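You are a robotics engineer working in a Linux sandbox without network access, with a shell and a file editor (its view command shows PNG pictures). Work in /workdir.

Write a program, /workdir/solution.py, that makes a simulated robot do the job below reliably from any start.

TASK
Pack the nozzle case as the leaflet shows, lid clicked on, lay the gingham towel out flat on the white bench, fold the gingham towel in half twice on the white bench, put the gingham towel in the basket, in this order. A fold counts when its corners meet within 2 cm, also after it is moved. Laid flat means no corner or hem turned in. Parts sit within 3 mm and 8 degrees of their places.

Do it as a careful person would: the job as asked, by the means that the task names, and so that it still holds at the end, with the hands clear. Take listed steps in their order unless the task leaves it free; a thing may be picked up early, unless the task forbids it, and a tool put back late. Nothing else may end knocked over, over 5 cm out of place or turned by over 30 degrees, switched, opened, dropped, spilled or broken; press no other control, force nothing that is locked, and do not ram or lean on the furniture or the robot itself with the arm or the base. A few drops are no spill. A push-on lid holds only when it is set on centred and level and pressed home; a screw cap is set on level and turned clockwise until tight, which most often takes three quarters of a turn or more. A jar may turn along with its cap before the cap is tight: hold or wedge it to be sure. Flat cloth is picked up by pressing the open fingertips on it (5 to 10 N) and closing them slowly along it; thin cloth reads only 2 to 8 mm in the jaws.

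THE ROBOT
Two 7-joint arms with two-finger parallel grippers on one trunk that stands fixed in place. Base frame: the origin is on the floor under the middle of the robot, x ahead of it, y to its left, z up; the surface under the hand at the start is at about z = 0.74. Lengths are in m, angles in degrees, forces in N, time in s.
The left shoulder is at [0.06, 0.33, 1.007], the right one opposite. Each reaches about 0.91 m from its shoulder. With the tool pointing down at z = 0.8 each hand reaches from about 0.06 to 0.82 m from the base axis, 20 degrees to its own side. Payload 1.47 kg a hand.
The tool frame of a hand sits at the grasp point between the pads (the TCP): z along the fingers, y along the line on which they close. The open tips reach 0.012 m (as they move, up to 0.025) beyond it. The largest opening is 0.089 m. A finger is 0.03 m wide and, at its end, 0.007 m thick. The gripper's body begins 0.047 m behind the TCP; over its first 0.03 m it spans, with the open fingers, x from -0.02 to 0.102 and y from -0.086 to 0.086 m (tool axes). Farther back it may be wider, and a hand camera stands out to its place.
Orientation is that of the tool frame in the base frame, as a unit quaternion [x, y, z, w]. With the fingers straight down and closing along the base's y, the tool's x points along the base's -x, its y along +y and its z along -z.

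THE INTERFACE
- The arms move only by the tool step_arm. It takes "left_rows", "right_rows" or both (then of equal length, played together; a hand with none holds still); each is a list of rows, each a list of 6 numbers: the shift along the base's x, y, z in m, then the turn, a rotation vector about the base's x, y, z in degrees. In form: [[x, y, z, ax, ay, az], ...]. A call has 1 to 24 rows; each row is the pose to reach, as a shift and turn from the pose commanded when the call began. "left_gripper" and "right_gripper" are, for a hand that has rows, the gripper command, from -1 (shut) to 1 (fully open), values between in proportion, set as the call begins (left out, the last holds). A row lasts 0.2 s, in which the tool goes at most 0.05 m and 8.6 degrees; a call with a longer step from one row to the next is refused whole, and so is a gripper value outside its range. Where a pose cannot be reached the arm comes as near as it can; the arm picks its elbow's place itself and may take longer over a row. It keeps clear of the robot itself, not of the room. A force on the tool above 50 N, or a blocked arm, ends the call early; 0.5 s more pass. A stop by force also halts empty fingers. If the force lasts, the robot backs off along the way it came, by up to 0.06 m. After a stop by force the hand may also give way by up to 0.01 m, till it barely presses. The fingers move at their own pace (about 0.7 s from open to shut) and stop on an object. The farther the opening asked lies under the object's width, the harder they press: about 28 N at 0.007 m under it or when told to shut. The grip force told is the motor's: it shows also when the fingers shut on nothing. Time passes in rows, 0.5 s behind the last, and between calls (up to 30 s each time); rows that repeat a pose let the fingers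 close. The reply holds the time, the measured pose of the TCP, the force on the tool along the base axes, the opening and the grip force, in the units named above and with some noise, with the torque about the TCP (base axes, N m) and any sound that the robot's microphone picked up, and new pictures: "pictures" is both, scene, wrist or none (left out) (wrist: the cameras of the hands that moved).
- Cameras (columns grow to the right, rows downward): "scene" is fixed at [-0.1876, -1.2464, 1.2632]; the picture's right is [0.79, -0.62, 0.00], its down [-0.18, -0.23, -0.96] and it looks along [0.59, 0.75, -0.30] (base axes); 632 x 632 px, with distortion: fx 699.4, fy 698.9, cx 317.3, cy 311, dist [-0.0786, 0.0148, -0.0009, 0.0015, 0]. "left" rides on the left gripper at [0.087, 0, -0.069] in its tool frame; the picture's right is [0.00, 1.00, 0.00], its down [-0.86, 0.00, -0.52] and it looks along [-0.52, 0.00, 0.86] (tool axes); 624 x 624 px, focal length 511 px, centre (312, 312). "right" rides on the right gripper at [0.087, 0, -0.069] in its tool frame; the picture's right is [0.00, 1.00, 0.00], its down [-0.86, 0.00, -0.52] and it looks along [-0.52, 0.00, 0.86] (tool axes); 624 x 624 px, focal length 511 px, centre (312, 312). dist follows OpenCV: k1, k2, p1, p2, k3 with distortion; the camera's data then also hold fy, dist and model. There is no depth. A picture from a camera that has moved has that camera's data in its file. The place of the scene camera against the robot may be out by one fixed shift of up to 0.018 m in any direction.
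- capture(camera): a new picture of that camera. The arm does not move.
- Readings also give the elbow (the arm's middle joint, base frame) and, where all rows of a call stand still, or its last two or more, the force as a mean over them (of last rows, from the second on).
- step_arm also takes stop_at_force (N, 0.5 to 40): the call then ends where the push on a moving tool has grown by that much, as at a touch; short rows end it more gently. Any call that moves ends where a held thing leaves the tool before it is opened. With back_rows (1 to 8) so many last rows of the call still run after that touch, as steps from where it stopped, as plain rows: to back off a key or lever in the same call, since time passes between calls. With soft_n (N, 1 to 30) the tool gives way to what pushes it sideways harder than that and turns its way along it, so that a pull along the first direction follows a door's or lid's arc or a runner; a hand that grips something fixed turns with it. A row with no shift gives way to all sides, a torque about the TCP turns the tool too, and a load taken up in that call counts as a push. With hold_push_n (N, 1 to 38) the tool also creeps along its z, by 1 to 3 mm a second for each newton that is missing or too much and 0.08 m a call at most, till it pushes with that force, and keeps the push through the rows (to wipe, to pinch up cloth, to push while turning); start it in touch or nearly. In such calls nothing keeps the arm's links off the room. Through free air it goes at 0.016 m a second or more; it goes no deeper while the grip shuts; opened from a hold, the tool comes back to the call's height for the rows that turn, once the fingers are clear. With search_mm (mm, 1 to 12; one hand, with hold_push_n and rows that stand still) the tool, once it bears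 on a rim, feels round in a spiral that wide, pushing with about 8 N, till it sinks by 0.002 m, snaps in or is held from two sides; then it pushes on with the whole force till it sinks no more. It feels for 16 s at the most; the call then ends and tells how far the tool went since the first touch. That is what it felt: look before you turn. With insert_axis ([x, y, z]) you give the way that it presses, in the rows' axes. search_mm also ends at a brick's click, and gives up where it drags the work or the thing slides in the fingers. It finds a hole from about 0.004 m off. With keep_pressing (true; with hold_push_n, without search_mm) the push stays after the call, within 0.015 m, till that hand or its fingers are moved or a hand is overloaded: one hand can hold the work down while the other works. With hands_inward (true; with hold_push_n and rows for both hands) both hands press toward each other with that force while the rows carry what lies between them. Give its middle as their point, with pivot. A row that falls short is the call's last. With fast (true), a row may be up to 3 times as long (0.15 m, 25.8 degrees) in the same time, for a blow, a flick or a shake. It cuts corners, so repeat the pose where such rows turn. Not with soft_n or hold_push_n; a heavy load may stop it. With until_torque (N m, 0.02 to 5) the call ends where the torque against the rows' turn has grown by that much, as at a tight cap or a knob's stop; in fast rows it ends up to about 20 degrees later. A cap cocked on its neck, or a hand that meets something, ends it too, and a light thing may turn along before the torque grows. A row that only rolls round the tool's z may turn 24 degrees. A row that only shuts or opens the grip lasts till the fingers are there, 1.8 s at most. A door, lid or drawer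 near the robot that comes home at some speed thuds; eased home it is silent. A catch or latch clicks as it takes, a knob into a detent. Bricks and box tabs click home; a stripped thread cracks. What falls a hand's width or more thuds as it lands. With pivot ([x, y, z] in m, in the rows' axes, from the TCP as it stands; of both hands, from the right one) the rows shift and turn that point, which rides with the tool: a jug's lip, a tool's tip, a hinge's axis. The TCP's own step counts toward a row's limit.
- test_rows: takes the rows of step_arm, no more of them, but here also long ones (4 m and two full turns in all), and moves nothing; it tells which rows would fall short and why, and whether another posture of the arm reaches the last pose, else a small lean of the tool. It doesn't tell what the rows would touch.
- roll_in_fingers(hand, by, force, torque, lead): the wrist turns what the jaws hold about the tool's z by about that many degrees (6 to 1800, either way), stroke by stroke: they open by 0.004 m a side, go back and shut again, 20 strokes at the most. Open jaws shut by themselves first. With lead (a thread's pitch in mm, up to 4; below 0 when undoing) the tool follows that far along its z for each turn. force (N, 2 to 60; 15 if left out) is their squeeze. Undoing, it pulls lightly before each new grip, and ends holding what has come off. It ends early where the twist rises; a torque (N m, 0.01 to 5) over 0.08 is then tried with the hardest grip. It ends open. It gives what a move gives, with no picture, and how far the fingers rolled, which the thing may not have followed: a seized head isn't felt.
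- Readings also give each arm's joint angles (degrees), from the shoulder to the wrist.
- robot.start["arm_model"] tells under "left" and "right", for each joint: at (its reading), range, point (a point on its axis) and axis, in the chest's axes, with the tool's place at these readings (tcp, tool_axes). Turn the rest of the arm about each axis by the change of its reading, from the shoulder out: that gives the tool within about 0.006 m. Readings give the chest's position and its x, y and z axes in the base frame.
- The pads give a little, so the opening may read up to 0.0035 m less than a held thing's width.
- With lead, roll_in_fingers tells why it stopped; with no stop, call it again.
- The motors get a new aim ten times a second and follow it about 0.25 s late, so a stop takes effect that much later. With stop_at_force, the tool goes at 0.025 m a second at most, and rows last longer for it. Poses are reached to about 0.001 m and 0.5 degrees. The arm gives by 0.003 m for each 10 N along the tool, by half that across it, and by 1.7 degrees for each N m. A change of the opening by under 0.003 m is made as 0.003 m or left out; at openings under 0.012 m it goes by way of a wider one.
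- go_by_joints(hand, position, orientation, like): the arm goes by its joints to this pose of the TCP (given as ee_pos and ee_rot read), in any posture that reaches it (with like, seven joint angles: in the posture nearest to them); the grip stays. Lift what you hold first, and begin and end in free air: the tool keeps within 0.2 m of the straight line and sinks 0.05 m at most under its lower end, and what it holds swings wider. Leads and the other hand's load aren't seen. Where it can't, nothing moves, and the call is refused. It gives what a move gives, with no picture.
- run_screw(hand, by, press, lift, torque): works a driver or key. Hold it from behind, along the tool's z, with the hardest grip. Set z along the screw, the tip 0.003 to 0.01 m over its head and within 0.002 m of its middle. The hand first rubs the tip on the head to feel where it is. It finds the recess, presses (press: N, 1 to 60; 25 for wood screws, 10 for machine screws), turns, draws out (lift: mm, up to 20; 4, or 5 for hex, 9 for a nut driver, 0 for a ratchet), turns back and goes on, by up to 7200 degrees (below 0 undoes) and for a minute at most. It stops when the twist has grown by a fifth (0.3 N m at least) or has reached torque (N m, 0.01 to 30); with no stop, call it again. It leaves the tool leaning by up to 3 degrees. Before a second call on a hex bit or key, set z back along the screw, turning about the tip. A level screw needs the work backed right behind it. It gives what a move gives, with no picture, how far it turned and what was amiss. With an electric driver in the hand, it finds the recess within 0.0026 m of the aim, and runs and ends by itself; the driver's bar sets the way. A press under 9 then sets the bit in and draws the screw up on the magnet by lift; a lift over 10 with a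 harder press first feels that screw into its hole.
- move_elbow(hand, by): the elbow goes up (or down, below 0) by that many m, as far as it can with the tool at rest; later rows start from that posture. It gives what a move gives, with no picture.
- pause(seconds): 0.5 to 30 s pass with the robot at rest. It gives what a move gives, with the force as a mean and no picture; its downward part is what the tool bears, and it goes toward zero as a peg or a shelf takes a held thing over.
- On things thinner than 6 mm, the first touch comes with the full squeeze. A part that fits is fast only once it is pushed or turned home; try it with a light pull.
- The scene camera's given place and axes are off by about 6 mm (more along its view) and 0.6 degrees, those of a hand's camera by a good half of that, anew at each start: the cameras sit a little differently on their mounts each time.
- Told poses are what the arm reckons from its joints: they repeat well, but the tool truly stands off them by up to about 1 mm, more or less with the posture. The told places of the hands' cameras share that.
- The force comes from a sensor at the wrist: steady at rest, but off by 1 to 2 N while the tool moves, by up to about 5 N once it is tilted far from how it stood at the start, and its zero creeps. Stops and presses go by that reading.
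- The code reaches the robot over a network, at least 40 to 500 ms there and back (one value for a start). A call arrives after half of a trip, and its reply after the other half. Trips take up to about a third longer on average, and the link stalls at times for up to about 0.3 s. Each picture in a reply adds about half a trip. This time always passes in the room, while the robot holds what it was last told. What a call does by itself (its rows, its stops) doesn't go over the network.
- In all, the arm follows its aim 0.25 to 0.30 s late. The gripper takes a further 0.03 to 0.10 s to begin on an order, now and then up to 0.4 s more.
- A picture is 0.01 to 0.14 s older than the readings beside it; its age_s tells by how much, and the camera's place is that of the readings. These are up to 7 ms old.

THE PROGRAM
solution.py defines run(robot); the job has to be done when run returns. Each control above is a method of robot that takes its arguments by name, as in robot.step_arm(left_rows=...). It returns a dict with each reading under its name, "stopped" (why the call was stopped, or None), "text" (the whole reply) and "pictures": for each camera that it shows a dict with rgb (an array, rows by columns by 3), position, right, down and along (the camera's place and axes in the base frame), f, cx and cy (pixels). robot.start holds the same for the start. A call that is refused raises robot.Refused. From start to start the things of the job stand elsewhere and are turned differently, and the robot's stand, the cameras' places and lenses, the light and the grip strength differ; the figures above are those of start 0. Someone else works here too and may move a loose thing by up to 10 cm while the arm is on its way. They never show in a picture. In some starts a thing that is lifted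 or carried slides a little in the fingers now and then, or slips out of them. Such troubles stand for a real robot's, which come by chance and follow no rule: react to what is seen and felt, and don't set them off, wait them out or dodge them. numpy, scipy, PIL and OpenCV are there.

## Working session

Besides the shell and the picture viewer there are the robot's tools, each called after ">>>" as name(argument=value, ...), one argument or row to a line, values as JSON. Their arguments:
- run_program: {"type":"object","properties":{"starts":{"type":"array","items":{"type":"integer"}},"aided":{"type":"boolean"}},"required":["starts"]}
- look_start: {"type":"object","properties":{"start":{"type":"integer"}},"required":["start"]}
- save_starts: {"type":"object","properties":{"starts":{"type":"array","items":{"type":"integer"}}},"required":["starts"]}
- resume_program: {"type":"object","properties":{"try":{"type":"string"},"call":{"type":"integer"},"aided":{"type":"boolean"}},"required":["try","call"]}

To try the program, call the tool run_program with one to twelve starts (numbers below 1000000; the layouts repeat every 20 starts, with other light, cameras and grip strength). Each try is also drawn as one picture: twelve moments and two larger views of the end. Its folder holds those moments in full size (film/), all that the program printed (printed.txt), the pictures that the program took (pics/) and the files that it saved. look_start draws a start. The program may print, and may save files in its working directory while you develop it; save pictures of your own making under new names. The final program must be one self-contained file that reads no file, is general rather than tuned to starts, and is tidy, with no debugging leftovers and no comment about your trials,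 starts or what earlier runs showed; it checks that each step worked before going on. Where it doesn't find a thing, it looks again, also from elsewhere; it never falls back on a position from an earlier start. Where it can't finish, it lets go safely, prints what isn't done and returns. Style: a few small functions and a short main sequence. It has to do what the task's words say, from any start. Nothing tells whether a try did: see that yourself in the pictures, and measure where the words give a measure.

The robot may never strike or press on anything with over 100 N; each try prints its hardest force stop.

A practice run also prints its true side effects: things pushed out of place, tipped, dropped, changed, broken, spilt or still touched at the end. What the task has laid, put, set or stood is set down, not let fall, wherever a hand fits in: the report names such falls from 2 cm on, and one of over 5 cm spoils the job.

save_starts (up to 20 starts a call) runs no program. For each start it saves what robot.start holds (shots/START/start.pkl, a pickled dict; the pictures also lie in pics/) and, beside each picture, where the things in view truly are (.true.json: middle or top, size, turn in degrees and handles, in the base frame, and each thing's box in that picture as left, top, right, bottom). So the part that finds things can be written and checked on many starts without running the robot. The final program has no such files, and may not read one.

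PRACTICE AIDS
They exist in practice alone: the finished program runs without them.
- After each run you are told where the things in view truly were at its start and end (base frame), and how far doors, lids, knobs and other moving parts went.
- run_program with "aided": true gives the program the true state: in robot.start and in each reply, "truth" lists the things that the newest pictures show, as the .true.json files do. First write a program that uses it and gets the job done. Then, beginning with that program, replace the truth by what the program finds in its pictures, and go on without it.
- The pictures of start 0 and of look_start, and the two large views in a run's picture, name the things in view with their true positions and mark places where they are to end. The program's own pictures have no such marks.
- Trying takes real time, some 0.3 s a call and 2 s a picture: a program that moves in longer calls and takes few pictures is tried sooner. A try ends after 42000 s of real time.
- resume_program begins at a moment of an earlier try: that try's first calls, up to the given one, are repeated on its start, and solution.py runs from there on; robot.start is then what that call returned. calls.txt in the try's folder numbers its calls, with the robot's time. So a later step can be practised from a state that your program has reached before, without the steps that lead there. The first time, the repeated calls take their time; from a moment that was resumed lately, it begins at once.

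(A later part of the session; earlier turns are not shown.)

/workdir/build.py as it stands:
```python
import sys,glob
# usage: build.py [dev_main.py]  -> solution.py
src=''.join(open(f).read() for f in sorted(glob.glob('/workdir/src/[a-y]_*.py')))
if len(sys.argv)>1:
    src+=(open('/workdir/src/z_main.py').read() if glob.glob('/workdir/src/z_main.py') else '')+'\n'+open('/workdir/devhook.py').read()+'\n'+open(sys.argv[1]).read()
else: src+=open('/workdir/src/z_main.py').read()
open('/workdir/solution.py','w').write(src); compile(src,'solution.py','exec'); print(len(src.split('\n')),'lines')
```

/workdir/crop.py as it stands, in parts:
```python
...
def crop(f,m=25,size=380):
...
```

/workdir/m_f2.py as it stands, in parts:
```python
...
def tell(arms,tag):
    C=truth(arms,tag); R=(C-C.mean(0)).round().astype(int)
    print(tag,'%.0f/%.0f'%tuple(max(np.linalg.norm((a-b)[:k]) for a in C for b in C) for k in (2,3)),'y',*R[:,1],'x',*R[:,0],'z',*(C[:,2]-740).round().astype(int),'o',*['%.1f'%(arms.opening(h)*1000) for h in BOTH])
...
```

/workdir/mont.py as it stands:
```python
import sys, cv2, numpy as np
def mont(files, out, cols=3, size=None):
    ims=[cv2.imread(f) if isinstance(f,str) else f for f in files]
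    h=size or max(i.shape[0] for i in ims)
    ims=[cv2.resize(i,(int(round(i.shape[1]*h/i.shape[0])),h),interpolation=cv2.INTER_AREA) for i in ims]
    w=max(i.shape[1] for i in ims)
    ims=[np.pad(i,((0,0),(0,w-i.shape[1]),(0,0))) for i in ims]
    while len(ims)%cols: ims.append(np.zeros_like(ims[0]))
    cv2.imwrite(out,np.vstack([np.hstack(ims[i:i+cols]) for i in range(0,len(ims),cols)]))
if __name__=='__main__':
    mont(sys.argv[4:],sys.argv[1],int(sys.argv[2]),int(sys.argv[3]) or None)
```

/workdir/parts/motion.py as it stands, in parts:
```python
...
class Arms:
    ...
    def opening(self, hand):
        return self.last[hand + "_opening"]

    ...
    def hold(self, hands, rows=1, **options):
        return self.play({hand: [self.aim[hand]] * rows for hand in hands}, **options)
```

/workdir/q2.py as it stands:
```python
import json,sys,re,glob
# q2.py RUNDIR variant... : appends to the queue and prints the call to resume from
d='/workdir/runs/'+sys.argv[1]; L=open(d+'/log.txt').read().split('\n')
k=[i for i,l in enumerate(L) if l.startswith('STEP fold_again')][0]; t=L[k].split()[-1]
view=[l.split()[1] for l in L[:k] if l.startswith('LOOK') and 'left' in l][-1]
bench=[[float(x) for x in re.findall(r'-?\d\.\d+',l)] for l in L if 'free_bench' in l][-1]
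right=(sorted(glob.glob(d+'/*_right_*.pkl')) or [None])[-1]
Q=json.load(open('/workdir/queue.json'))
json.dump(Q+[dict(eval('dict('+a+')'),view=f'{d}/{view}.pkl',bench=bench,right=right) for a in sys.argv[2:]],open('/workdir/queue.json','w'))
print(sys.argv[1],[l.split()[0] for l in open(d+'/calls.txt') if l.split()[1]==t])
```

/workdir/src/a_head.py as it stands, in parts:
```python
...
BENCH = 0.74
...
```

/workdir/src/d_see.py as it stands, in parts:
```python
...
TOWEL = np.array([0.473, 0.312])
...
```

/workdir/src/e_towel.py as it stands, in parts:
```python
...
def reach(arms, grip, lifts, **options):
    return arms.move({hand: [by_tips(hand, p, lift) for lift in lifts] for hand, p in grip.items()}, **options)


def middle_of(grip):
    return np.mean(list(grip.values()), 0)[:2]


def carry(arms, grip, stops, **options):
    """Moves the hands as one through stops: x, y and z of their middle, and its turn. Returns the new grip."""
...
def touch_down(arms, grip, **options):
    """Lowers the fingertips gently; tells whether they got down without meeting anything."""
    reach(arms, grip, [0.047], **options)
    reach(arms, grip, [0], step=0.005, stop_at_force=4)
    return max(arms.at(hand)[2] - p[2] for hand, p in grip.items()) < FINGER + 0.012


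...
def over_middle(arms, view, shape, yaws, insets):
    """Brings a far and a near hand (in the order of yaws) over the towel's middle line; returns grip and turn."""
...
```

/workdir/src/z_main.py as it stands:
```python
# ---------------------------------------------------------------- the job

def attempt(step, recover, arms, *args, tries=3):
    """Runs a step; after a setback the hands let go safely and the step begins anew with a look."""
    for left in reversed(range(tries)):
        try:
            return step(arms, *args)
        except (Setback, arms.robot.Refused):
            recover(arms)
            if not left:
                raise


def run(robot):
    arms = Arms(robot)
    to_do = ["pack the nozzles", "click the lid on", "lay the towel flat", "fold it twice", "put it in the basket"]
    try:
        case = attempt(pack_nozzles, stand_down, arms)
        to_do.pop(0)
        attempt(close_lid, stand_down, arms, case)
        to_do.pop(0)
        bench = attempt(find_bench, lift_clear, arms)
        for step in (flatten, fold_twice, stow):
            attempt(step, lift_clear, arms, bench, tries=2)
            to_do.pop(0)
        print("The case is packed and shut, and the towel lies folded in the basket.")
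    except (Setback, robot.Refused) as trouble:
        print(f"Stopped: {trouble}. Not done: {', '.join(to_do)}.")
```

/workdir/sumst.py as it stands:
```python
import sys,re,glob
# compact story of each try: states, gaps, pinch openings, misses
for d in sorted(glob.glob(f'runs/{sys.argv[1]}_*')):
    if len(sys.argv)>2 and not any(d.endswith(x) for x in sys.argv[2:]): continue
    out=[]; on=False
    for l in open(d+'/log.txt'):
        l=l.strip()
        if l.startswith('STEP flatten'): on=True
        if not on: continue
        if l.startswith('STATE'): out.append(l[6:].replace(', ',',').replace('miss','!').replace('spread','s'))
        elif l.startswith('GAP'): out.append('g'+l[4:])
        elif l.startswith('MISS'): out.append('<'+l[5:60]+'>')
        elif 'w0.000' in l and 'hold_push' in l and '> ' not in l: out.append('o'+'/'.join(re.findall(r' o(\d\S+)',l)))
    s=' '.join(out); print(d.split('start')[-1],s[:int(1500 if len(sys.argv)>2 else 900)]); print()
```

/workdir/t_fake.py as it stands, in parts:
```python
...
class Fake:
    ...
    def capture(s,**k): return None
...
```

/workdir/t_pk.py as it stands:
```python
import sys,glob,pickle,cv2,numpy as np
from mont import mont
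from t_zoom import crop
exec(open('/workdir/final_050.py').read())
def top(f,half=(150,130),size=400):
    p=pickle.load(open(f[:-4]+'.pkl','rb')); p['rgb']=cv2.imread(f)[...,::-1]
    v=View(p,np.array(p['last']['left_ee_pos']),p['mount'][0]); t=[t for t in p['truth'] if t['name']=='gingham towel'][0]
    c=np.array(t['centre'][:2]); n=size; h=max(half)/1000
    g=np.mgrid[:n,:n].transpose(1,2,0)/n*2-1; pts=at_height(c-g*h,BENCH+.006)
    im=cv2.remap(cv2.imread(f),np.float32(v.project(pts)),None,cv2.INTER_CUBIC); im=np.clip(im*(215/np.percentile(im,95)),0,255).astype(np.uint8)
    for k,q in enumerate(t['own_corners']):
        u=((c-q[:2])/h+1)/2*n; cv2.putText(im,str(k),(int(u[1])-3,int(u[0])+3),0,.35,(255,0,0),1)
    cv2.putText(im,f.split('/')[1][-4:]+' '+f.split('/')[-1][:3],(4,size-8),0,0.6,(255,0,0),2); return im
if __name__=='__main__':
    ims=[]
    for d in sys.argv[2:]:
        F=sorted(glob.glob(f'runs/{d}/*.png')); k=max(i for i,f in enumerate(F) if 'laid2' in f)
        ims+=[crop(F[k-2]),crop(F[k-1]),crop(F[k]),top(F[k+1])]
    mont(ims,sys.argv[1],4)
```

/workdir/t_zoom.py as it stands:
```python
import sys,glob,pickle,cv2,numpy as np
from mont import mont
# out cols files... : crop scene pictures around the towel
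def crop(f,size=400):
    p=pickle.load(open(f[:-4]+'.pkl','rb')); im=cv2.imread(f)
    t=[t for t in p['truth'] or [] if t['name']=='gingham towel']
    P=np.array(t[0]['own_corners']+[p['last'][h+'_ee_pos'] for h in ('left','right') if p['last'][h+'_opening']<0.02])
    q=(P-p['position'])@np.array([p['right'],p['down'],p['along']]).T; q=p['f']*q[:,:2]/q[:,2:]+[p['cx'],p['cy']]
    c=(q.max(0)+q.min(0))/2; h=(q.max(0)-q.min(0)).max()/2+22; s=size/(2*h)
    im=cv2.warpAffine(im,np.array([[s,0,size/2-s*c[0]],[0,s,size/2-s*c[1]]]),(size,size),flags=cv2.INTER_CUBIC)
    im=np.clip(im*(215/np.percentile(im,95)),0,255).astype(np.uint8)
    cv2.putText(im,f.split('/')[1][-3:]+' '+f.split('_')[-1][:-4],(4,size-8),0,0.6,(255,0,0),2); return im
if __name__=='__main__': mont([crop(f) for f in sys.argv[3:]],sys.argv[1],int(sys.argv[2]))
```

>>> resume_program(
  try="050_start1216",
  call=266,
  aided=true,
)

```text
start 1216: the program ran to its end; ended at 492 s after 32 calls; force stops 0; side effects: none; picture: runs/055_start1216/film.png
truly, at the start (base frame, m): nozzle case middle [0.601, -0.38, 0.76], turned -90.0 degrees; large piping nozzle middle [0.516, -0.315, 0.764], turned -90.0 degrees; large piping nozzle middle [0.451, -0.358, 0.764], turned -90.0 degrees; large piping nozzle middle [0.516, -0.401, 0.764], turned -90.0 degrees; large piping nozzle middle [0.451, -0.444, 0.764], turned -90.0 degrees; small piping nozzle middle [0.451, -0.315, 0.759], turned -90.0 degrees; small piping nozzle middle [0.516, -0.358, 0.759], turned -90.0 degrees; small piping nozzle middle [0.451, -0.401, 0.759], turned -90.0 degrees; small piping nozzle middle [0.516, -0.444, 0.759], turned -90.0 degrees; nozzle case lid middle [0.686, -0.38, 0.769], turned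 -90.0 degrees; gingham towel middle [0.554, -0.027, 0.762], its own corners [[0.541, -0.002, 0.741], [0.623, -0.15, 0.745], [0.474, -0.132, 0.741], [0.517, 0.143, 0.761]], 21% lying open; white bench top [0.696, -0.005, 0.74], turned -90.0 degrees; basket top [0.541, 0.351, 0.745], turned -99.0 degrees; draining tray middle [0.561, -0.38, 0.744], turned -90.0 degrees
truly, at the end (base frame, m): nozzle case middle [0.612, -0.373, 0.76], turned -90.0 degrees; large piping nozzle middle [0.623, -0.317, 0.776], turned -94.0 degrees; large piping nozzle middle [0.624, -0.391, 0.776], turned -88.0 degrees; large piping nozzle middle [0.623, -0.354, 0.776], turned -93.0 degrees; large piping nozzle middle [0.623, -0.428, 0.776], turned -90.0 degrees; small piping nozzle middle [0.598, -0.317, 0.771], turned -90.0 degrees; small piping nozzle middle [0.598, -0.354, 0.771], turned -89.0 degrees; small piping nozzle middle [0.598, -0.391, 0.771], turned -90.0 degrees; small piping nozzle middle [0.598, -0.428, 0.771], turned -90.0 degrees; nozzle case lid middle [0.612, -0.373, 0.776], turned -90.0 degrees; gingham towel middle [0.503, -0.149, 0.749], its own corners [[0.655, -0.2, 0.745], [0.439, -0.116, 0.741], [0.564, -0.243, 0.741], [0.655, -0.2, 0.747]], 33% lying open; white bench top [0.696, -0.005, 0.74], turned -90.0 degrees; nozzle leaflet middle [0.901, -0.041, 0.873], turned -83.0 degrees; draining tray middle [0.566, -0.379, 0.744], turned -90.0 degrees; basket middle [0.541, 0.351, 0.762], turned -99.0 degrees; purple t-shirt middle [0.858, 0.381, 0.776], its own corners (two of the hem, then the upper outer ends) [[0.862, 0.301, 0.745], [0.855, 0.374, 0.745], [0.959, 0.426, 0.745], [0.78, 0.329, 0.745]], the middle of its top edge [0.886, 0.464, 0.749], 20%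 lying open
{'seed': 0.01}
seeded 316/316 y 156 157 -155 -159 x 6 -1 -2 -4 z 8 8 1 12 o 42.8 2.3
pinched 283/283 y 139 141 -138 -142 x 5 -2 -1 -2 z 9 9 1 14 o 2.9 2.3
hang 179/179 y 4 86 -81 -9 x 55 -83 -19 46 z 30 16 2 29 o 2.9 2.3
fold2 232/232 y -10 74 -53 -10 x 77 -139 -14 77 z 5 1 1 7 o 19.6 20.3
```

>>> resume_program(
  try="050_start1216",
  call=266,
  aided=true,
)

```text
start 1216: the program ran to its end; ended at 486 s after 32 calls; force stops 0; side effects: none; picture: runs/056_start1216/film.png
truly, at the start (base frame, m): nozzle case middle [0.601, -0.38, 0.76], turned -90.0 degrees; large piping nozzle middle [0.516, -0.315, 0.764], turned -90.0 degrees; large piping nozzle middle [0.451, -0.358, 0.764], turned -90.0 degrees; large piping nozzle middle [0.516, -0.401, 0.764], turned -90.0 degrees; large piping nozzle middle [0.451, -0.444, 0.764], turned -90.0 degrees; small piping nozzle middle [0.451, -0.315, 0.759], turned -90.0 degrees; small piping nozzle middle [0.516, -0.358, 0.759], turned -90.0 degrees; small piping nozzle middle [0.451, -0.401, 0.759], turned -90.0 degrees; small piping nozzle middle [0.516, -0.444, 0.759], turned -90.0 degrees; nozzle case lid middle [0.686, -0.38, 0.769], turned -90.0 degrees; gingham towel middle [0.554, -0.027, 0.762], its own corners [[0.541, -0.002, 0.741], [0.623, -0.15, 0.745], [0.474, -0.132, 0.741], [0.517, 0.143, 0.761]], 21% lying open; white bench top [0.696, -0.005, 0.74], turned -90.0 degrees; basket top [0.541, 0.351, 0.745], turned -99.0 degrees; draining tray middle [0.561, -0.38, 0.744], turned -90.0 degrees
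truly, at the end (base frame, m): nozzle case middle [0.612, -0.373, 0.76], turned -90.0 degrees; large piping nozzle middle [0.623, -0.317, 0.776], turned -94.0 degrees; large piping nozzle middle [0.624, -0.391, 0.776], turned -88.0 degrees; large piping nozzle middle [0.623, -0.354, 0.776], turned -93.0 degrees; large piping nozzle middle [0.623, -0.428, 0.776], turned -90.0 degrees; small piping nozzle middle [0.598, -0.317, 0.771], turned -90.0 degrees; small piping nozzle middle [0.598, -0.354, 0.771], turned -89.0 degrees; small piping nozzle middle [0.598, -0.391, 0.771], turned -90.0 degrees; small piping nozzle middle [0.598, -0.428, 0.771], turned -90.0 degrees; nozzle case lid middle [0.612, -0.373, 0.776], turned -90.0 degrees; gingham towel middle [0.5, -0.149, 0.749], its own corners [[0.657, -0.201, 0.744], [0.427, -0.114, 0.741], [0.56, -0.22, 0.743], [0.655, -0.201, 0.747]], 31% lying open; white bench top [0.696, -0.005, 0.74], turned -90.0 degrees; nozzle leaflet middle [0.901, -0.041, 0.873], turned -83.0 degrees; draining tray middle [0.566, -0.379, 0.744], turned -90.0 degrees; basket middle [0.541, 0.351, 0.762], turned -99.0 degrees; purple t-shirt middle [0.858, 0.381, 0.776], its own corners (two of the hem, then the upper outer ends) [[0.862, 0.301, 0.745], [0.855, 0.374, 0.745], [0.959, 0.426, 0.745], [0.78, 0.329, 0.745]], the middle of its top edge [0.886, 0.464, 0.749], 20% lying open
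{'seed': 0.025}
seeded 316/316 y 156 157 -154 -159 x 6 -2 -1 -3 z 8 8 1 12 o 42.8 2.3
pinched 284/284 y 139 142 -138 -142 x 5 -3 -1 -1 z 9 9 1 13 o 2.9 2.3
hang 186/186 y 9 89 -91 -7 x 61 -80 -35 55 z 30 16 2 30 o 2.9 2.3
fold2 246/246 y -17 70 -36 -17 x 82 -148 -15 80 z 4 1 3 7 o 19.6 20.3
```

>>> resume_program(
  try="050_start1216",
  call=266,
  aided=true,
)

```text
start 1216: the program ran to its end; ended at 489 s after 35 calls; force stops 0; side effects: none; picture: runs/057_start1216/film.png
truly, at the start (base frame, m): nozzle case middle [0.601, -0.38, 0.76], turned -90.0 degrees; large piping nozzle middle [0.516, -0.315, 0.764], turned -90.0 degrees; large piping nozzle middle [0.451, -0.358, 0.764], turned -90.0 degrees; large piping nozzle middle [0.516, -0.401, 0.764], turned -90.0 degrees; large piping nozzle middle [0.451, -0.444, 0.764], turned -90.0 degrees; small piping nozzle middle [0.451, -0.315, 0.759], turned -90.0 degrees; small piping nozzle middle [0.516, -0.358, 0.759], turned -90.0 degrees; small piping nozzle middle [0.451, -0.401, 0.759], turned -90.0 degrees; small piping nozzle middle [0.516, -0.444, 0.759], turned -90.0 degrees; nozzle case lid middle [0.686, -0.38, 0.769], turned -90.0 degrees; gingham towel middle [0.554, -0.027, 0.762], its own corners [[0.541, -0.002, 0.741], [0.623, -0.15, 0.745], [0.474, -0.132, 0.741], [0.517, 0.143, 0.761]], 21% lying open; white bench top [0.696, -0.005, 0.74], turned -90.0 degrees; basket top [0.541, 0.351, 0.745], turned -99.0 degrees; draining tray middle [0.561, -0.38, 0.744], turned -90.0 degrees
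truly, at the end (base frame, m): nozzle case middle [0.612, -0.373, 0.76], turned -90.0 degrees; large piping nozzle middle [0.623, -0.317, 0.776], turned -94.0 degrees; large piping nozzle middle [0.624, -0.391, 0.776], turned -88.0 degrees; large piping nozzle middle [0.623, -0.354, 0.776], turned -93.0 degrees; large piping nozzle middle [0.623, -0.428, 0.776], turned -90.0 degrees; small piping nozzle middle [0.598, -0.317, 0.771], turned -90.0 degrees; small piping nozzle middle [0.598, -0.354, 0.771], turned -89.0 degrees; small piping nozzle middle [0.598, -0.391, 0.771], turned -90.0 degrees; small piping nozzle middle [0.598, -0.428, 0.771], turned -90.0 degrees; nozzle case lid middle [0.612, -0.373, 0.776], turned -90.0 degrees; gingham towel middle [0.544, -0.122, 0.745], its own corners [[0.66, -0.186, 0.742], [0.635, -0.19, 0.741], [0.663, -0.184, 0.745], [0.664, -0.185, 0.756]], 27% lying open; white bench top [0.696, -0.005, 0.74], turned -90.0 degrees; nozzle leaflet middle [0.901, -0.041, 0.873], turned -83.0 degrees; draining tray middle [0.566, -0.379, 0.744], turned -90.0 degrees; basket middle [0.541, 0.351, 0.762], turned -99.0 degrees; purple t-shirt middle [0.858, 0.381, 0.776], its own corners (two of the hem, then the upper outer ends) [[0.862, 0.301, 0.745], [0.855, 0.374, 0.745], [0.959, 0.426, 0.745], [0.78, 0.329, 0.745]], the middle of its top edge [0.886, 0.464, 0.749], 20% lying open
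{'seed': 0.025, 'w': 0.072, 'deeper': 0.015}
seeded 315/315 y 156 157 -154 -158 x 6 -2 -2 -3 z 9 9 1 12 o 72.0 2.3
pinched 253/253 y 121 127 -123 -126 x 4 -4 1 0 z 8 9 1 13 o 4.0 2.3
hang 56/60 y 13 21 -1 -33 x 8 -10 0 2 z 39 23 40 46 o 4.0 2.3
fold2 29/33 y 0 -4 2 1 x 4 -20 8 8 z 2 1 5 16 o 20.3 20.3
```

```bash
cd /workdir && python3 sumst.py 050 | cut -c1-420 | grep .; for s in 1216 1218 1200 1202; do grep -B4 "STATE flat" runs/050_start$s/log.txt | grep "TRUE towel" | cut -c1-150; done
```

```text
1200 start [279,158,315,31] [14,12,7,16] 0.211 o1.6/3.6 g370 sf1 [469,296,434,315] [4,8,4,3] 0.929 wiped [468,296,435,315] [4,7,4,3] 0.930 o2.4/1.6 g461 sn1 [472,309,477,310] [5,1,5,2] 0.998 wiped [475,312,478,317] [1,1,4,1] 1.007 wiped [474,310,476,316] [2,1,4,1] 1.005 flat [474,311,475,308] [3,2,4,6] 1.005 o2.4/2.8 fold1 [316,238,315,236] [2,4,3,3] 0.510 fold2 [155,238,157,243] [2,5,4,2] 0.258 fold2 [154,240,157,24
1202 start [282,159,316,31] [14,11,7,15] 0.212 o1.6/1.6 g370 sf1 [441,302,434,315] [1,15,3,4] 0.933 tease1 [456,308,440,315] [2,5,5,4] 0.953 wiped [456,307,441,314] [1,5,4,4] 0.952 o2.4/5.6 g448 sn1 [469,306,476,311] [4,8,4,2] 1.002 wiped [473,311,476,317] [2,5,4,1] 1.011 wiped [473,310,473,316] [3,5,4,1] 1.005 flat [473,310,474,308] [2,5,4,6] 1.007 o2.4/2.4 fold1 [311,236,312,238] [2,5,5,3] 0.508 fold2 [149,239,155,
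1204 start [280,160,315,31] [14,12,7,15] 0.212 o1.4/2.2 g370 sf1 [448,288,385,311] [3,9,15,2] 0.869 wiped [449,287,383,311] [4,10,16,3] 0.868 o2.5/2.5 g453 sn1 [484,292,471,299] [1,2,6,2] 0.953 wiped [475,294,475,302] [2,3,5,2] 0.957 o2.2/4.0 g452 sn-1 [476,304,470,311] [2,4,5,7] 1.002 wiped [477,308,477,317] [2,3,5,3] 1.011 wiped [477,309,474,315] [2,4,5,3] 1.009 flat [477,309,472,314] [3,3,5,5] 1.009 o2.5/2.5 fold1
1206 start [278,154,316,31] [13,15,8,18] 0.212 o1.7/1.9 g370 sf1 [455,244,401,275] [6,18,16,9] 0.798 tease1 [462,233,416,277] [5,14,16,8] 0.800 wiped [461,232,416,277] [5,14,16,8] 0.798 o2.4/2.4 g461 sn1 [474,293,473,310] [5,10,6,1] 0.997 wiped [474,309,474,316] [2,3,5,1] 1.006 flat [474,307,471,311] [2,3,5,5] 1.004 o2.4/2.4 fold1 [313,239,316,237] [1,4,3,1] 0.510 fold2 [149,239,156,239] [5,5,8,2] 0.263 fold2 [149,24
1207 start [281,158,317,31] [12,11,8,15] 0.212 o1.5/2.9 g371 sf1 [463,289,380,317] [2,14,17,3] 0.894 tease1 [469,296,380,318] [2,9,20,3] 0.904 wiped [469,296,381,316] [2,10,19,2] 0.903 o2.5/2.5 g457 sn1 [469,299,476,313] [5,10,6,2] 1.000 wiped [477,308,477,320] [2,3,5,2] 1.011 wiped [474,306,475,318] [3,4,5,2] 1.008 flat [475,306,475,312] [3,4,5,6] 1.009 o4.0/2.5 fold1 [314,239,316,236] [2,5,3,2] 0.512 fold2 [156,238
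1210 start [280,158,315,32] [14,11,7,14] 0.211 o1.6/1.6 g369 sf1 [453,211,425,314] [2,25,28,4] 0.852 tease1 [451,208,424,313] [2,25,28,4] 0.846 wiped [452,206,425,313] [2,24,28,3] 0.846 o2.4/5.9 g448 sn1 [476,288,475,300] [1,3,4,2] 0.939 wiped [466,303,476,318] [2,9,4,1] 0.999 flat [473,306,472,310] [3,4,3,6] 0.997 o2.4/2.4 fold1 [316,236,315,237] [2,4,5,3] 0.512 fold2 [148,237,158,239] [5,5,4,1] 0.256 fold2 [148,238
1211 start [282,157,316,30] [12,11,7,14] 0.210 o1.7/4.1 g372 sf1 [463,303,432,317] [3,9,9,4] 0.937 wiped [465,304,432,316] [3,9,8,3] 0.938 o2.4/2.4 g454 sn1 [475,289,470,312] [4,14,6,3] 0.993 tease1 [472,308,469,313] [5,5,6,3] 0.999 wiped [474,308,475,317] [2,4,5,2] 1.005 wiped [474,312,473,316] [3,3,5,1] 1.004 flat [472,308,469,310] [3,4,5,7] 1.000 o2.4/2.4 fold1 [312,236,312,238] [2,5,5,4] 0.508 fold2 [151,236,154,
1213 
1214 start [281,157,314,31] [13,11,7,15] 0.210 o1.6/1.6 g369 sf1 [464,305,466,315] [2,5,5,4] 0.981 wiped [462,306,466,314] [2,6,5,4] 0.979 o2.4/8.0 g448 sn1 [466,305,473,311] [4,8,4,3] 0.997 wiped [474,293,468,316] [3,13,6,3] 1.000 wiped [474,294,468,315] [3,13,5,3] 0.998 tease1 [475,296,463,316] [3,13,7,3] 0.997 wiped [475,296,464,315] [3,13,6,2] 0.998 o2.4/2.9 g428 sn-1 [475,306,459,305] [3,4,5,8] 0.989 wiped [474,
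1216 start [282,158,316,31] [13,11,8,15] 0.213 o1.6/3.6 g371 sf1 [467,288,432,317] [3,7,12,5] 0.935 wiped [468,284,437,316] [3,6,14,5] 0.935 o2.3/2.3 g448 sn1 [463,302,474,313] [5,6,5,2] 0.991 wiped [463,306,472,317] [2,7,3,1] 0.977 flat [467,307,469,310] [2,7,3,8] 0.989 o2.3/2.3 fold1 [313,235,316,241] [1,6,4,3] 0.513 fold2 [149,231,156,237] [7,13,16,3] 0.266 fold2 [149,232,154,238] [6,13,17,3] 0.266 <take_crease mi
1217 start [280,158,316,31] [13,11,7,14] 0.210 o1.7/2.3 g371 sf1 [441,267,396,313] [2,11,9,5] 0.841 wiped [441,266,397,313] [3,10,10,4] 0.842 o2.3/1.7 g456 sn1 [470,309,471,309] [5,1,6,3] 0.992 wiped [475,309,475,317] [2,3,5,2] 1.003 wiped [474,309,474,316] [2,2,5,2] 1.003 flat [475,310,470,310] [2,1,5,6] 1.000 o2.3/2.3 fold1 [313,237,316,237] [1,5,4,3] 0.511 <fold_again missed a layer of the towel> fold2! [311,234,2
1218 start [282,156,316,30] [11,14,9,18] 0.214 o1.6/4.1 g370 sf1 [469,275,412,278] [4,7,20,6] 0.852 wiped [469,275,410,278] [4,7,21,7] 0.852 o2.4/7.6 g452 sn1 [473,295,471,310] [5,12,7,1] 1.001 tease1 [472,310,470,311] [5,5,7,2] 1.006 wiped [475,310,476,315] [2,5,5,1] 1.011 flat [472,310,473,309] [2,5,5,6] 1.005 o2.4/2.4 fold1 [315,238,317,240] [2,5,3,2] 0.513 fold2 [150,237,156,236] [4,6,5,3] 0.257 fold2 [150,238,15
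     TRUE towel [[0.377, 0.191, 0.741], [0.366, -0.278, 0.741], [0.673, -0.286, 0.758], [0.688, 0.178, 0.743]] top 0.758 open 0.99
     TRUE towel [[0.239, 0.367, 0.741], [0.226, -0.106, 0.741], [0.542, -0.118, 0.741], [0.549, 0.357, 0.742]] top 0.75 open 1.0
     TRUE towel [[0.281, 0.3, 0.741], [0.282, -0.174, 0.746], [0.597, -0.177, 0.745], [0.59, 0.299, 0.743]] top 0.75 open 1.0
     TRUE towel [[0.335, 0.241, 0.741], [0.322, -0.232, 0.741], [0.637, -0.245, 0.741], [0.644, 0.229, 0.744]] top 0.751 open 1.0
```

```bash
cd /workdir && python3 - <<'E'
import glob
from t_pk import *
ims=[]
for d in ('050_start1216','050_start1202'):
    F=sorted(glob.glob(f'runs/{d}/0*.png')); k=[i for i,f in enumerate(F) if 'pinched1' in f][0]
    O=[f for f in F[:k] if 'left_overview' in f]
    ims+=[top(f,(270,270)) for f in O[-5:]]+[crop(F[k+1]),top(F[k+3],(180,180)),crop(F[k+5])]
mont(ims,'v/a.png',4)
E
```

```text
(no output)
```

View /workdir/v/a.png

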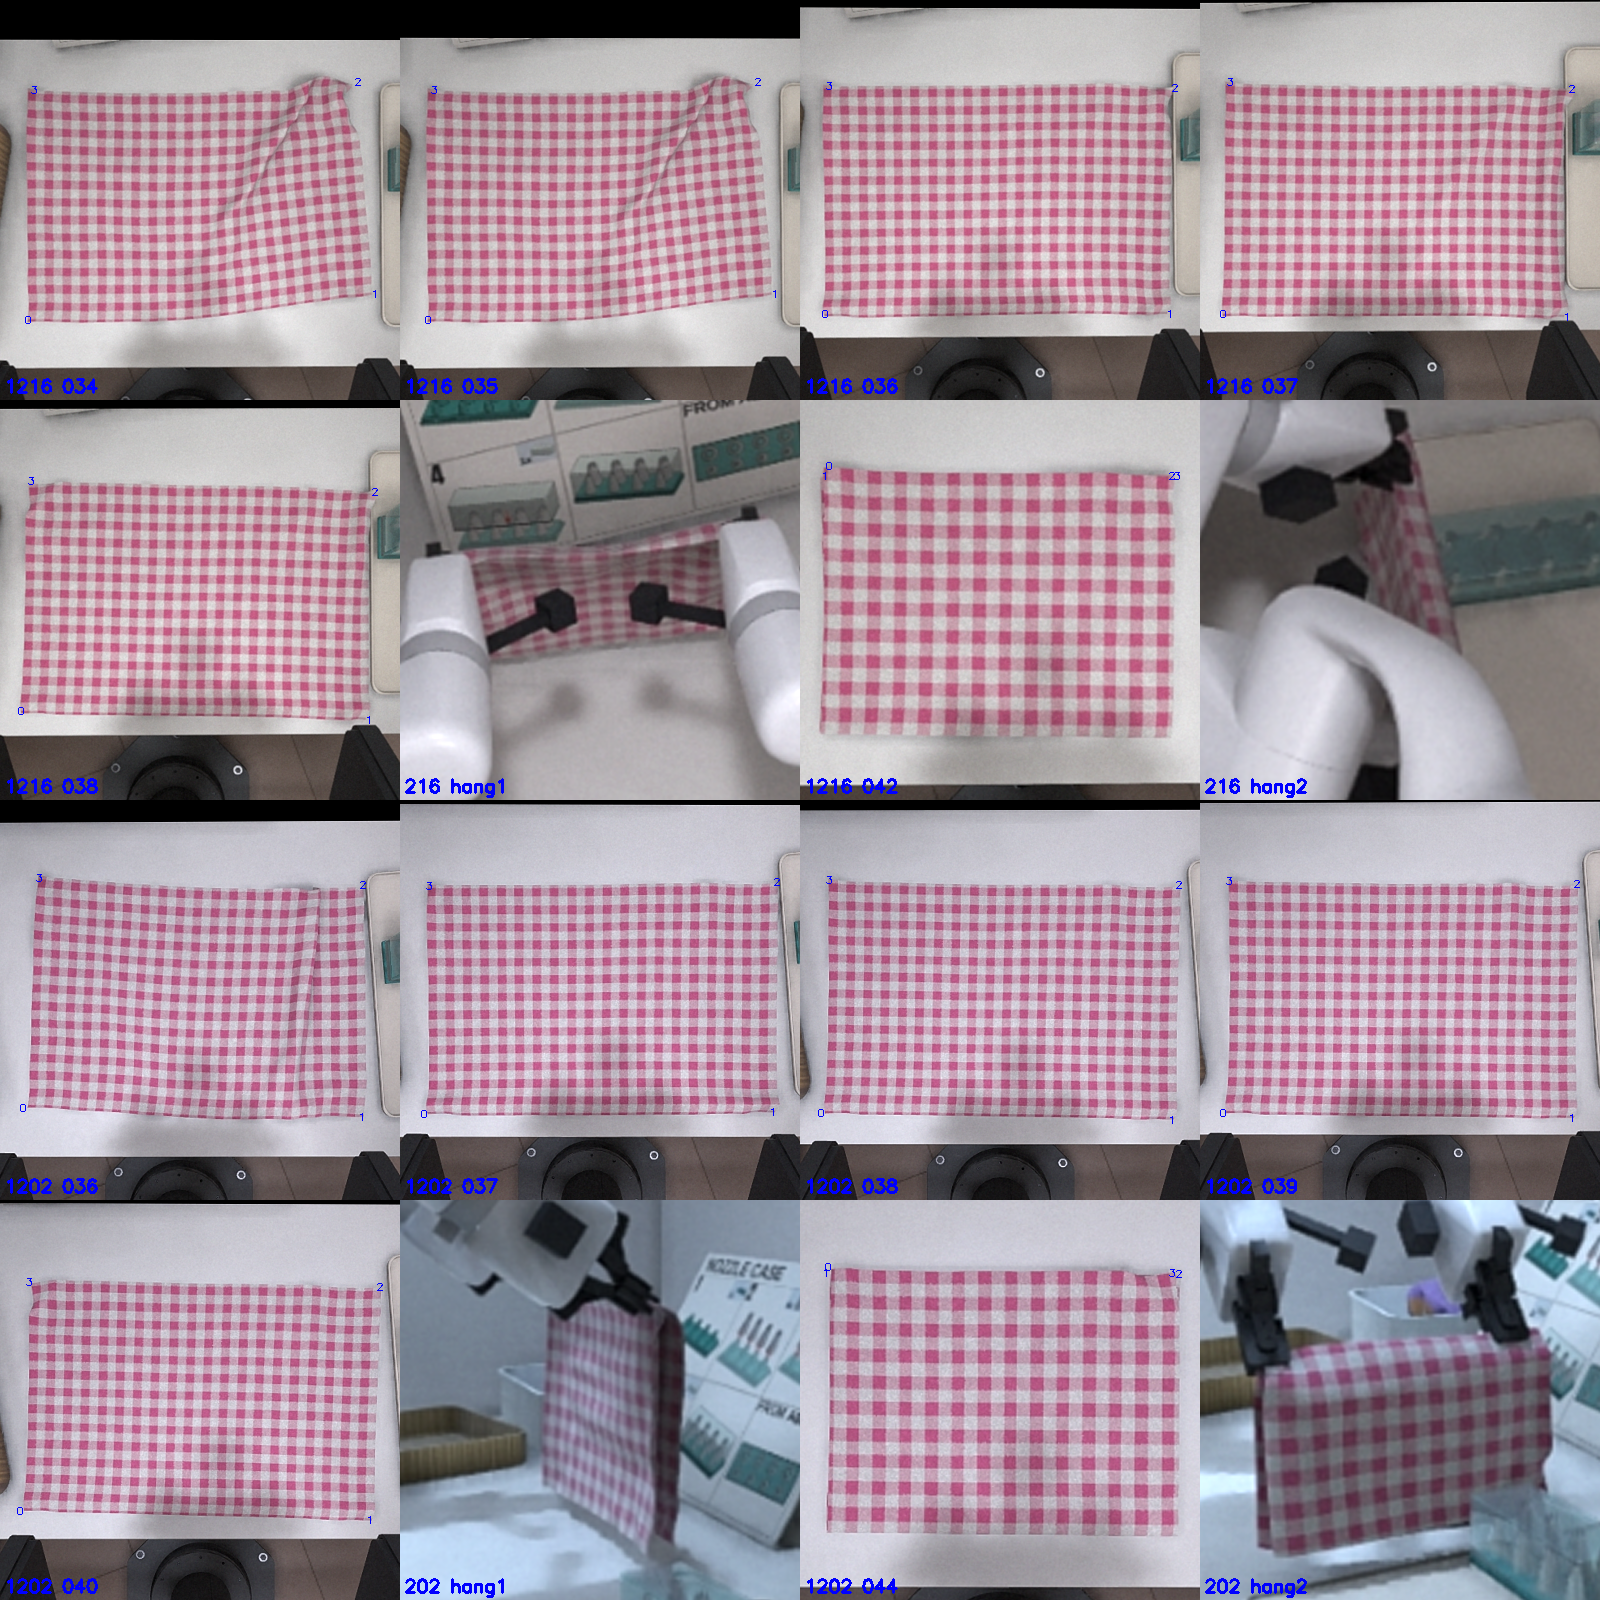

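```bash
cd /workdir && cat > f2var.py <<'E'
N=[0]
def snap(arms,tag):
    N[0]+=1; p=arms.robot.capture(camera='left')['pictures']['left']; cv2.imwrite('w%02d_%s.png'%(N[0],tag),p['rgb'][...,::-1])
def shut(arms,grip,widths,push=8,ease=True,see=False):
    arms.hold(grip, rows=3, hold_push_n=push)
    for w in widths:
        if see: snap(arms,'%.0f'%(arms.opening('left')*1000))
        arms.hold(grip, rows=1, hold_push_n=push, width=w)
    if see: snap(arms,'%.0f'%(arms.opening('left')*1000))
    if ease: arms.hold(grip,rows=4,hold_push_n=2); arms.hold(grip,rows=2,width=0)
    if see: snap(arms,'shut')
def fold2(arms,bench,view,shape,v):
    length=TOWEL[1]/2-0.02; see=v.get('see')
    grip,turn=over_middle(arms,view,shape,{"left":0 if see else 180,"right":180},v.get('insets',(0.03,0.011)))
    grip={h:p+[0,v.get('off',0)/1000,0,0,0,0] for h,p in grip.items()}
    touch_down(arms,grip); shut(arms,grip,(.035,.026,.017),see=see)
    tell(arms,'pinched')
    for up in (.01,.02,.05,.09):
        reach(arms,grip,[up],step=0.02); tell(arms,'up%.0f'%(up*1000)); snap(arms,'up')
    grip=carry(arms,grip,[(*middle_of(grip),BENCH+length+0.035,-turn)],step=0.035,rest=2); tell(arms,'hang'); snap(arms,'hang')
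E
python3 build.py m_f2.py; python3 q2.py 050_start1216 "see=1"
```

```text
1148 lines
050_start1216 ['266']
```

>>> resume_program(
  try="050_start1216",
  call=266,
  aided=true,
)

```text
start 1216: the program ran to its end; ended at 463 s after 31 calls; force stops 1, the hardest at 51 N; side effects: none; picture: runs/058_start1216/film.png
truly, at the start (base frame, m): nozzle case middle [0.601, -0.38, 0.76], turned -90.0 degrees; large piping nozzle middle [0.516, -0.315, 0.764], turned -90.0 degrees; large piping nozzle middle [0.451, -0.358, 0.764], turned -90.0 degrees; large piping nozzle middle [0.516, -0.401, 0.764], turned -90.0 degrees; large piping nozzle middle [0.451, -0.444, 0.764], turned -90.0 degrees; small piping nozzle middle [0.451, -0.315, 0.759], turned -90.0 degrees; small piping nozzle middle [0.516, -0.358, 0.759], turned -90.0 degrees; small piping nozzle middle [0.451, -0.401, 0.759], turned -90.0 degrees; small piping nozzle middle [0.516, -0.444, 0.759], turned -90.0 degrees; nozzle case lid middle [0.686, -0.38, 0.769], turned -90.0 degrees; gingham towel middle [0.554, -0.027, 0.762], its own corners [[0.541, -0.002, 0.741], [0.623, -0.15, 0.745], [0.474, -0.132, 0.741], [0.517, 0.143, 0.761]], 21% lying open; white bench top [0.696, -0.005, 0.74], turned -90.0 degrees; basket top [0.541, 0.351, 0.745], turned -99.0 degrees; draining tray middle [0.561, -0.38, 0.744], turned -90.0 degrees
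truly, at the end (base frame, m): nozzle case middle [0.612, -0.373, 0.76], turned -90.0 degrees; large piping nozzle middle [0.623, -0.317, 0.776], turned -94.0 degrees; large piping nozzle middle [0.624, -0.391, 0.776], turned -88.0 degrees; large piping nozzle middle [0.623, -0.354, 0.776], turned -93.0 degrees; large piping nozzle middle [0.623, -0.428, 0.776], turned -90.0 degrees; small piping nozzle middle [0.598, -0.317, 0.771], turned -90.0 degrees; small piping nozzle middle [0.598, -0.354, 0.771], turned -89.0 degrees; small piping nozzle middle [0.598, -0.391, 0.771], turned -90.0 degrees; small piping nozzle middle [0.598, -0.428, 0.771], turned -90.0 degrees; nozzle case lid middle [0.612, -0.373, 0.776], turned -90.0 degrees; gingham towel middle [0.512, -0.002, 0.742], its own corners [[0.632, 0.152, 0.749], [0.623, 0.156, 0.749], [0.623, -0.156, 0.741], [0.623, -0.161, 0.752]], 52% lying open; nozzle leaflet middle [0.901, -0.041, 0.873], turned -83.0 degrees; basket middle [0.541, 0.351, 0.762], turned -99.0 degrees; draining tray middle [0.566, -0.379, 0.744], turned -90.0 degrees
{'see': 1}
pinched 317/317 y 154 158 -154 -159 x 7 -2 -2 -2 z 9 9 1 12 o 0.0 0.0
up10 317/317 y 154 158 -154 -159 x 7 -2 -2 -2 z 9 9 1 12 o 0.0 0.0
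up20 317/317 y 154 158 -154 -159 x 7 -2 -2 -2 z 9 9 1 12 o 0.0 0.0
up50 317/317 y 154 158 -154 -159 x 7 -2 -2 -2 z 9 9 1 12 o 0.0 0.0
up90 317/317 y 154 158 -154 -159 x 7 -2 -2 -2 z 9 9 1 12 o 0.0 0.0
SETBACK stopped in row 3 (left hand): the force on the tool passed its limit at 51 N (the readings are from after the stop) (hand on the other arm); the commanded pose is now the measured one
```

```bash
cd /workdir && grep -v "TRUE\|SCENE" runs/058_start1216/log.txt | cut -c1-260 | head -12
```

```text
    443.3 l[0.5992, 0.1109, 0.899]y0 F[0.4, 0.2, 0.0] o42.8 e[0.24, 0.32, 1.24] r[0.402, -0.1097, 0.8997]y180 F[0.3, 0.0, 0.4] o42.8 e[0.07, -0.32, 1.3] w0.043  
    444.5 l[0.6016, 0.0087, 0.8481]y-1 F[0.1, 12.9, 0.8] o42.8 e[0.28, 0.28, 1.2] r[0.4053, -0.005, 0.8478]y177 F[0.8, -12.7, -0.2] o42.8 e[0.14, -0.26, 1.29] w0.043  
    446.3 l[0.6016, 0.0054, 0.816]y-2 F[-2.1, 23.2, 1.1] o43.2 e[0.29, 0.27, 1.19] r[0.4049, -0.0088, 0.8151]y177 F[3.0, -22.6, 0.2] o43.2 e[0.15, -0.25, 1.28]   
    448.1 l[0.6011, 0.0055, 0.7983]y-2 F[0.3, 0.1, 0.0] o42.8 e[0.3, 0.27, 1.18] r[0.4048, -0.0077, 0.798]y177 F[0.6, -0.2, 0.8] o43.2 e[0.16, -0.25, 1.27]  {'stop_at_force': 4} STOP stopped in row 6 (right hand): the force on the tool changed by as much as wa
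    449.3 l[0.6008, 0.0066, 0.7883]y-1 F[0.1, 0.6, 0.4] o42.8 e[0.3, 0.27, 1.18] r[0.4045, -0.0083, 0.7885]y177 F[0.4, 0.0, 0.9] o42.8 e[0.16, -0.24, 1.27]  {'hold_push_n': 8} 
    450.6 l[0.6006, 0.0065, 0.7878]y-1 F[0.0, 0.3, 0.2] o34.7 e[0.3, 0.27, 1.17] r[0.4048, -0.0085, 0.7863]y177 F[0.2, 0.3, 0.8] o34.7 e[0.16, -0.24, 1.27] w0.035 {'hold_push_n': 8} 
    451.8 l[0.6009, 0.0063, 0.7857]y-1 F[-0.1, 0.3, 0.5] o25.9 e[0.3, 0.27, 1.17] r[0.4047, -0.0083, 0.7855]y177 F[0.3, 0.1, 0.5] o25.9 e[0.16, -0.24, 1.27] w0.026 {'hold_push_n': 8} 
    453.0 l[0.6007, 0.0064, 0.7832]y-1 F[0.0, 0.4, 0.3] o16.7 e[0.3, 0.27, 1.17] r[0.4048, -0.0084, 0.7832]y177 F[0.3, 0.2, 0.8] o16.7 e[0.16, -0.24, 1.27] w0.017 {'hold_push_n': 8} 
    454.6 l[0.6014, 0.0064, 0.7799]y-1 F[0.0, 0.6, 0.0] o16.7 e[0.3, 0.27, 1.17] r[0.4047, -0.0085, 0.781]y177 F[0.1, 0.3, 0.6] o16.7 e[0.17, -0.24, 1.27]  {'hold_push_n': 2} 
    455.8 l[0.6014, 0.0064, 0.78]y-1 F[0.1, 0.1, 0.2] o0.0 e[0.3, 0.27, 1.17] r[0.4047, -0.0085, 0.7811]y177 F[0.3, 0.3, 0.5] o0.0 e[0.17, -0.24, 1.27] w0.000  
    457.0 l[0.6009, 0.0066, 0.7774]y-1 F[-0.4, 11.9, -0.5] o0.0 e[0.3, 0.27, 1.17] r[0.4043, -0.0085, 0.7779]y178 F[0.4, -11.4, 1.2] o0.0 e[0.17, -0.24, 1.27]   
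    458.3 l[0.6008, 0.0063, 0.7869]y-2 F[-0.4, 21.8, -1.3] o0.0 e[0.3, 0.27, 1.17] r[0.4044, -0.0079, 0.7883]y177 F[0.6, -21.4, 2.0] o0.0 e[0.16, -0.24, 1.27]   
```

```bash
cd /workdir && sed -i 's/{"left":0 if see else 180,"right":180}/{"left":0 if see else 180,"right":360 if see else 180}/' f2var.py && python3 build.py m_f2.py; python3 q2.py 050_start1216 "see=1"
```

```text
1148 lines
050_start1216 ['266']
```

>>> resume_program(
  try="050_start1216",
  call=266,
  aided=true,
)

```text
start 1216: the program ran to its end; ended at 472 s after 33 calls; force stops 0; side effects: nz towel is still touched; picture: runs/059_start1216/film.png
truly, at the start (base frame, m): nozzle case middle [0.601, -0.38, 0.76], turned -90.0 degrees; large piping nozzle middle [0.516, -0.315, 0.764], turned -90.0 degrees; large piping nozzle middle [0.451, -0.358, 0.764], turned -90.0 degrees; large piping nozzle middle [0.516, -0.401, 0.764], turned -90.0 degrees; large piping nozzle middle [0.451, -0.444, 0.764], turned -90.0 degrees; small piping nozzle middle [0.451, -0.315, 0.759], turned -90.0 degrees; small piping nozzle middle [0.516, -0.358, 0.759], turned -90.0 degrees; small piping nozzle middle [0.451, -0.401, 0.759], turned -90.0 degrees; small piping nozzle middle [0.516, -0.444, 0.759], turned -90.0 degrees; nozzle case lid middle [0.686, -0.38, 0.769], turned -90.0 degrees; gingham towel middle [0.554, -0.027, 0.762], its own corners [[0.541, -0.002, 0.741], [0.623, -0.15, 0.745], [0.474, -0.132, 0.741], [0.517, 0.143, 0.761]], 21% lying open; white bench top [0.696, -0.005, 0.74], turned -90.0 degrees; basket top [0.541, 0.351, 0.745], turned -99.0 degrees; draining tray middle [0.561, -0.38, 0.744], turned -90.0 degrees
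truly, at the end (base frame, m): nozzle case middle [0.612, -0.373, 0.76], turned -90.0 degrees; large piping nozzle middle [0.623, -0.317, 0.776], turned -94.0 degrees; large piping nozzle middle [0.624, -0.391, 0.776], turned -88.0 degrees; large piping nozzle middle [0.623, -0.354, 0.776], turned -93.0 degrees; large piping nozzle middle [0.623, -0.428, 0.776], turned -90.0 degrees; small piping nozzle middle [0.598, -0.317, 0.771], turned -90.0 degrees; small piping nozzle middle [0.598, -0.354, 0.771], turned -89.0 degrees; small piping nozzle middle [0.598, -0.391, 0.771], turned -90.0 degrees; small piping nozzle middle [0.598, -0.428, 0.771], turned -90.0 degrees; nozzle case lid middle [0.612, -0.373, 0.776], turned -90.0 degrees; gingham towel middle [0.511, -0.001, 0.841], its own corners [[0.627, 0.006, 0.771], [0.603, 0.015, 0.754], [0.63, 0.009, 0.777], [0.625, -0.002, 0.773]], 9% lying open; nozzle leaflet middle [0.901, -0.041, 0.873], turned -83.0 degrees; basket middle [0.541, 0.351, 0.762], turned -99.0 degrees; draining tray middle [0.566, -0.379, 0.744], turned -90.0 degrees
{'see': 1}
pinched 282/282 y 139 141 -138 -141 x 1 -4 2 1 z 11 11 1 9 o 4.0 2.3
up10 282/282 y 138 141 -137 -141 x -3 -9 7 6 z 9 9 1 10 o 4.0 2.3
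up20 278/278 y 132 140 -134 -138 x 0 -12 6 6 z 8 10 1 10 o 4.0 2.3
up50 247/247 y 115 124 -118 -122 x 0 -14 8 6 z 7 12 1 10 o 4.0 2.3
up90 183/183 y 83 92 -84 -90 x 2 -12 6 4 z 6 12 1 9 o 4.0 2.3
hang 46/49 y 7 14 6 -27 x 5 -17 7 4 z 31 15 38 33 o 4.0 2.3
```

```bash
cd /workdir && python3 - <<'E'
import glob,cv2,numpy as np
from mont import mont
ims=[]
for f in sorted(glob.glob('runs/059_start1216/w*.png')):
    im=cv2.imread(f); im=np.clip(im*(225/np.percentile(im,95)),0,255).astype(np.uint8)
    im=cv2.resize(im[300:624,150:474],(400,400),interpolation=cv2.INTER_CUBIC); cv2.putText(im,f[-12:-4],(4,20),0,.6,(255,0,0),2); ims.append(im)
mont(ims,'v/a.png',4)
E
```

```text
(no output)
```

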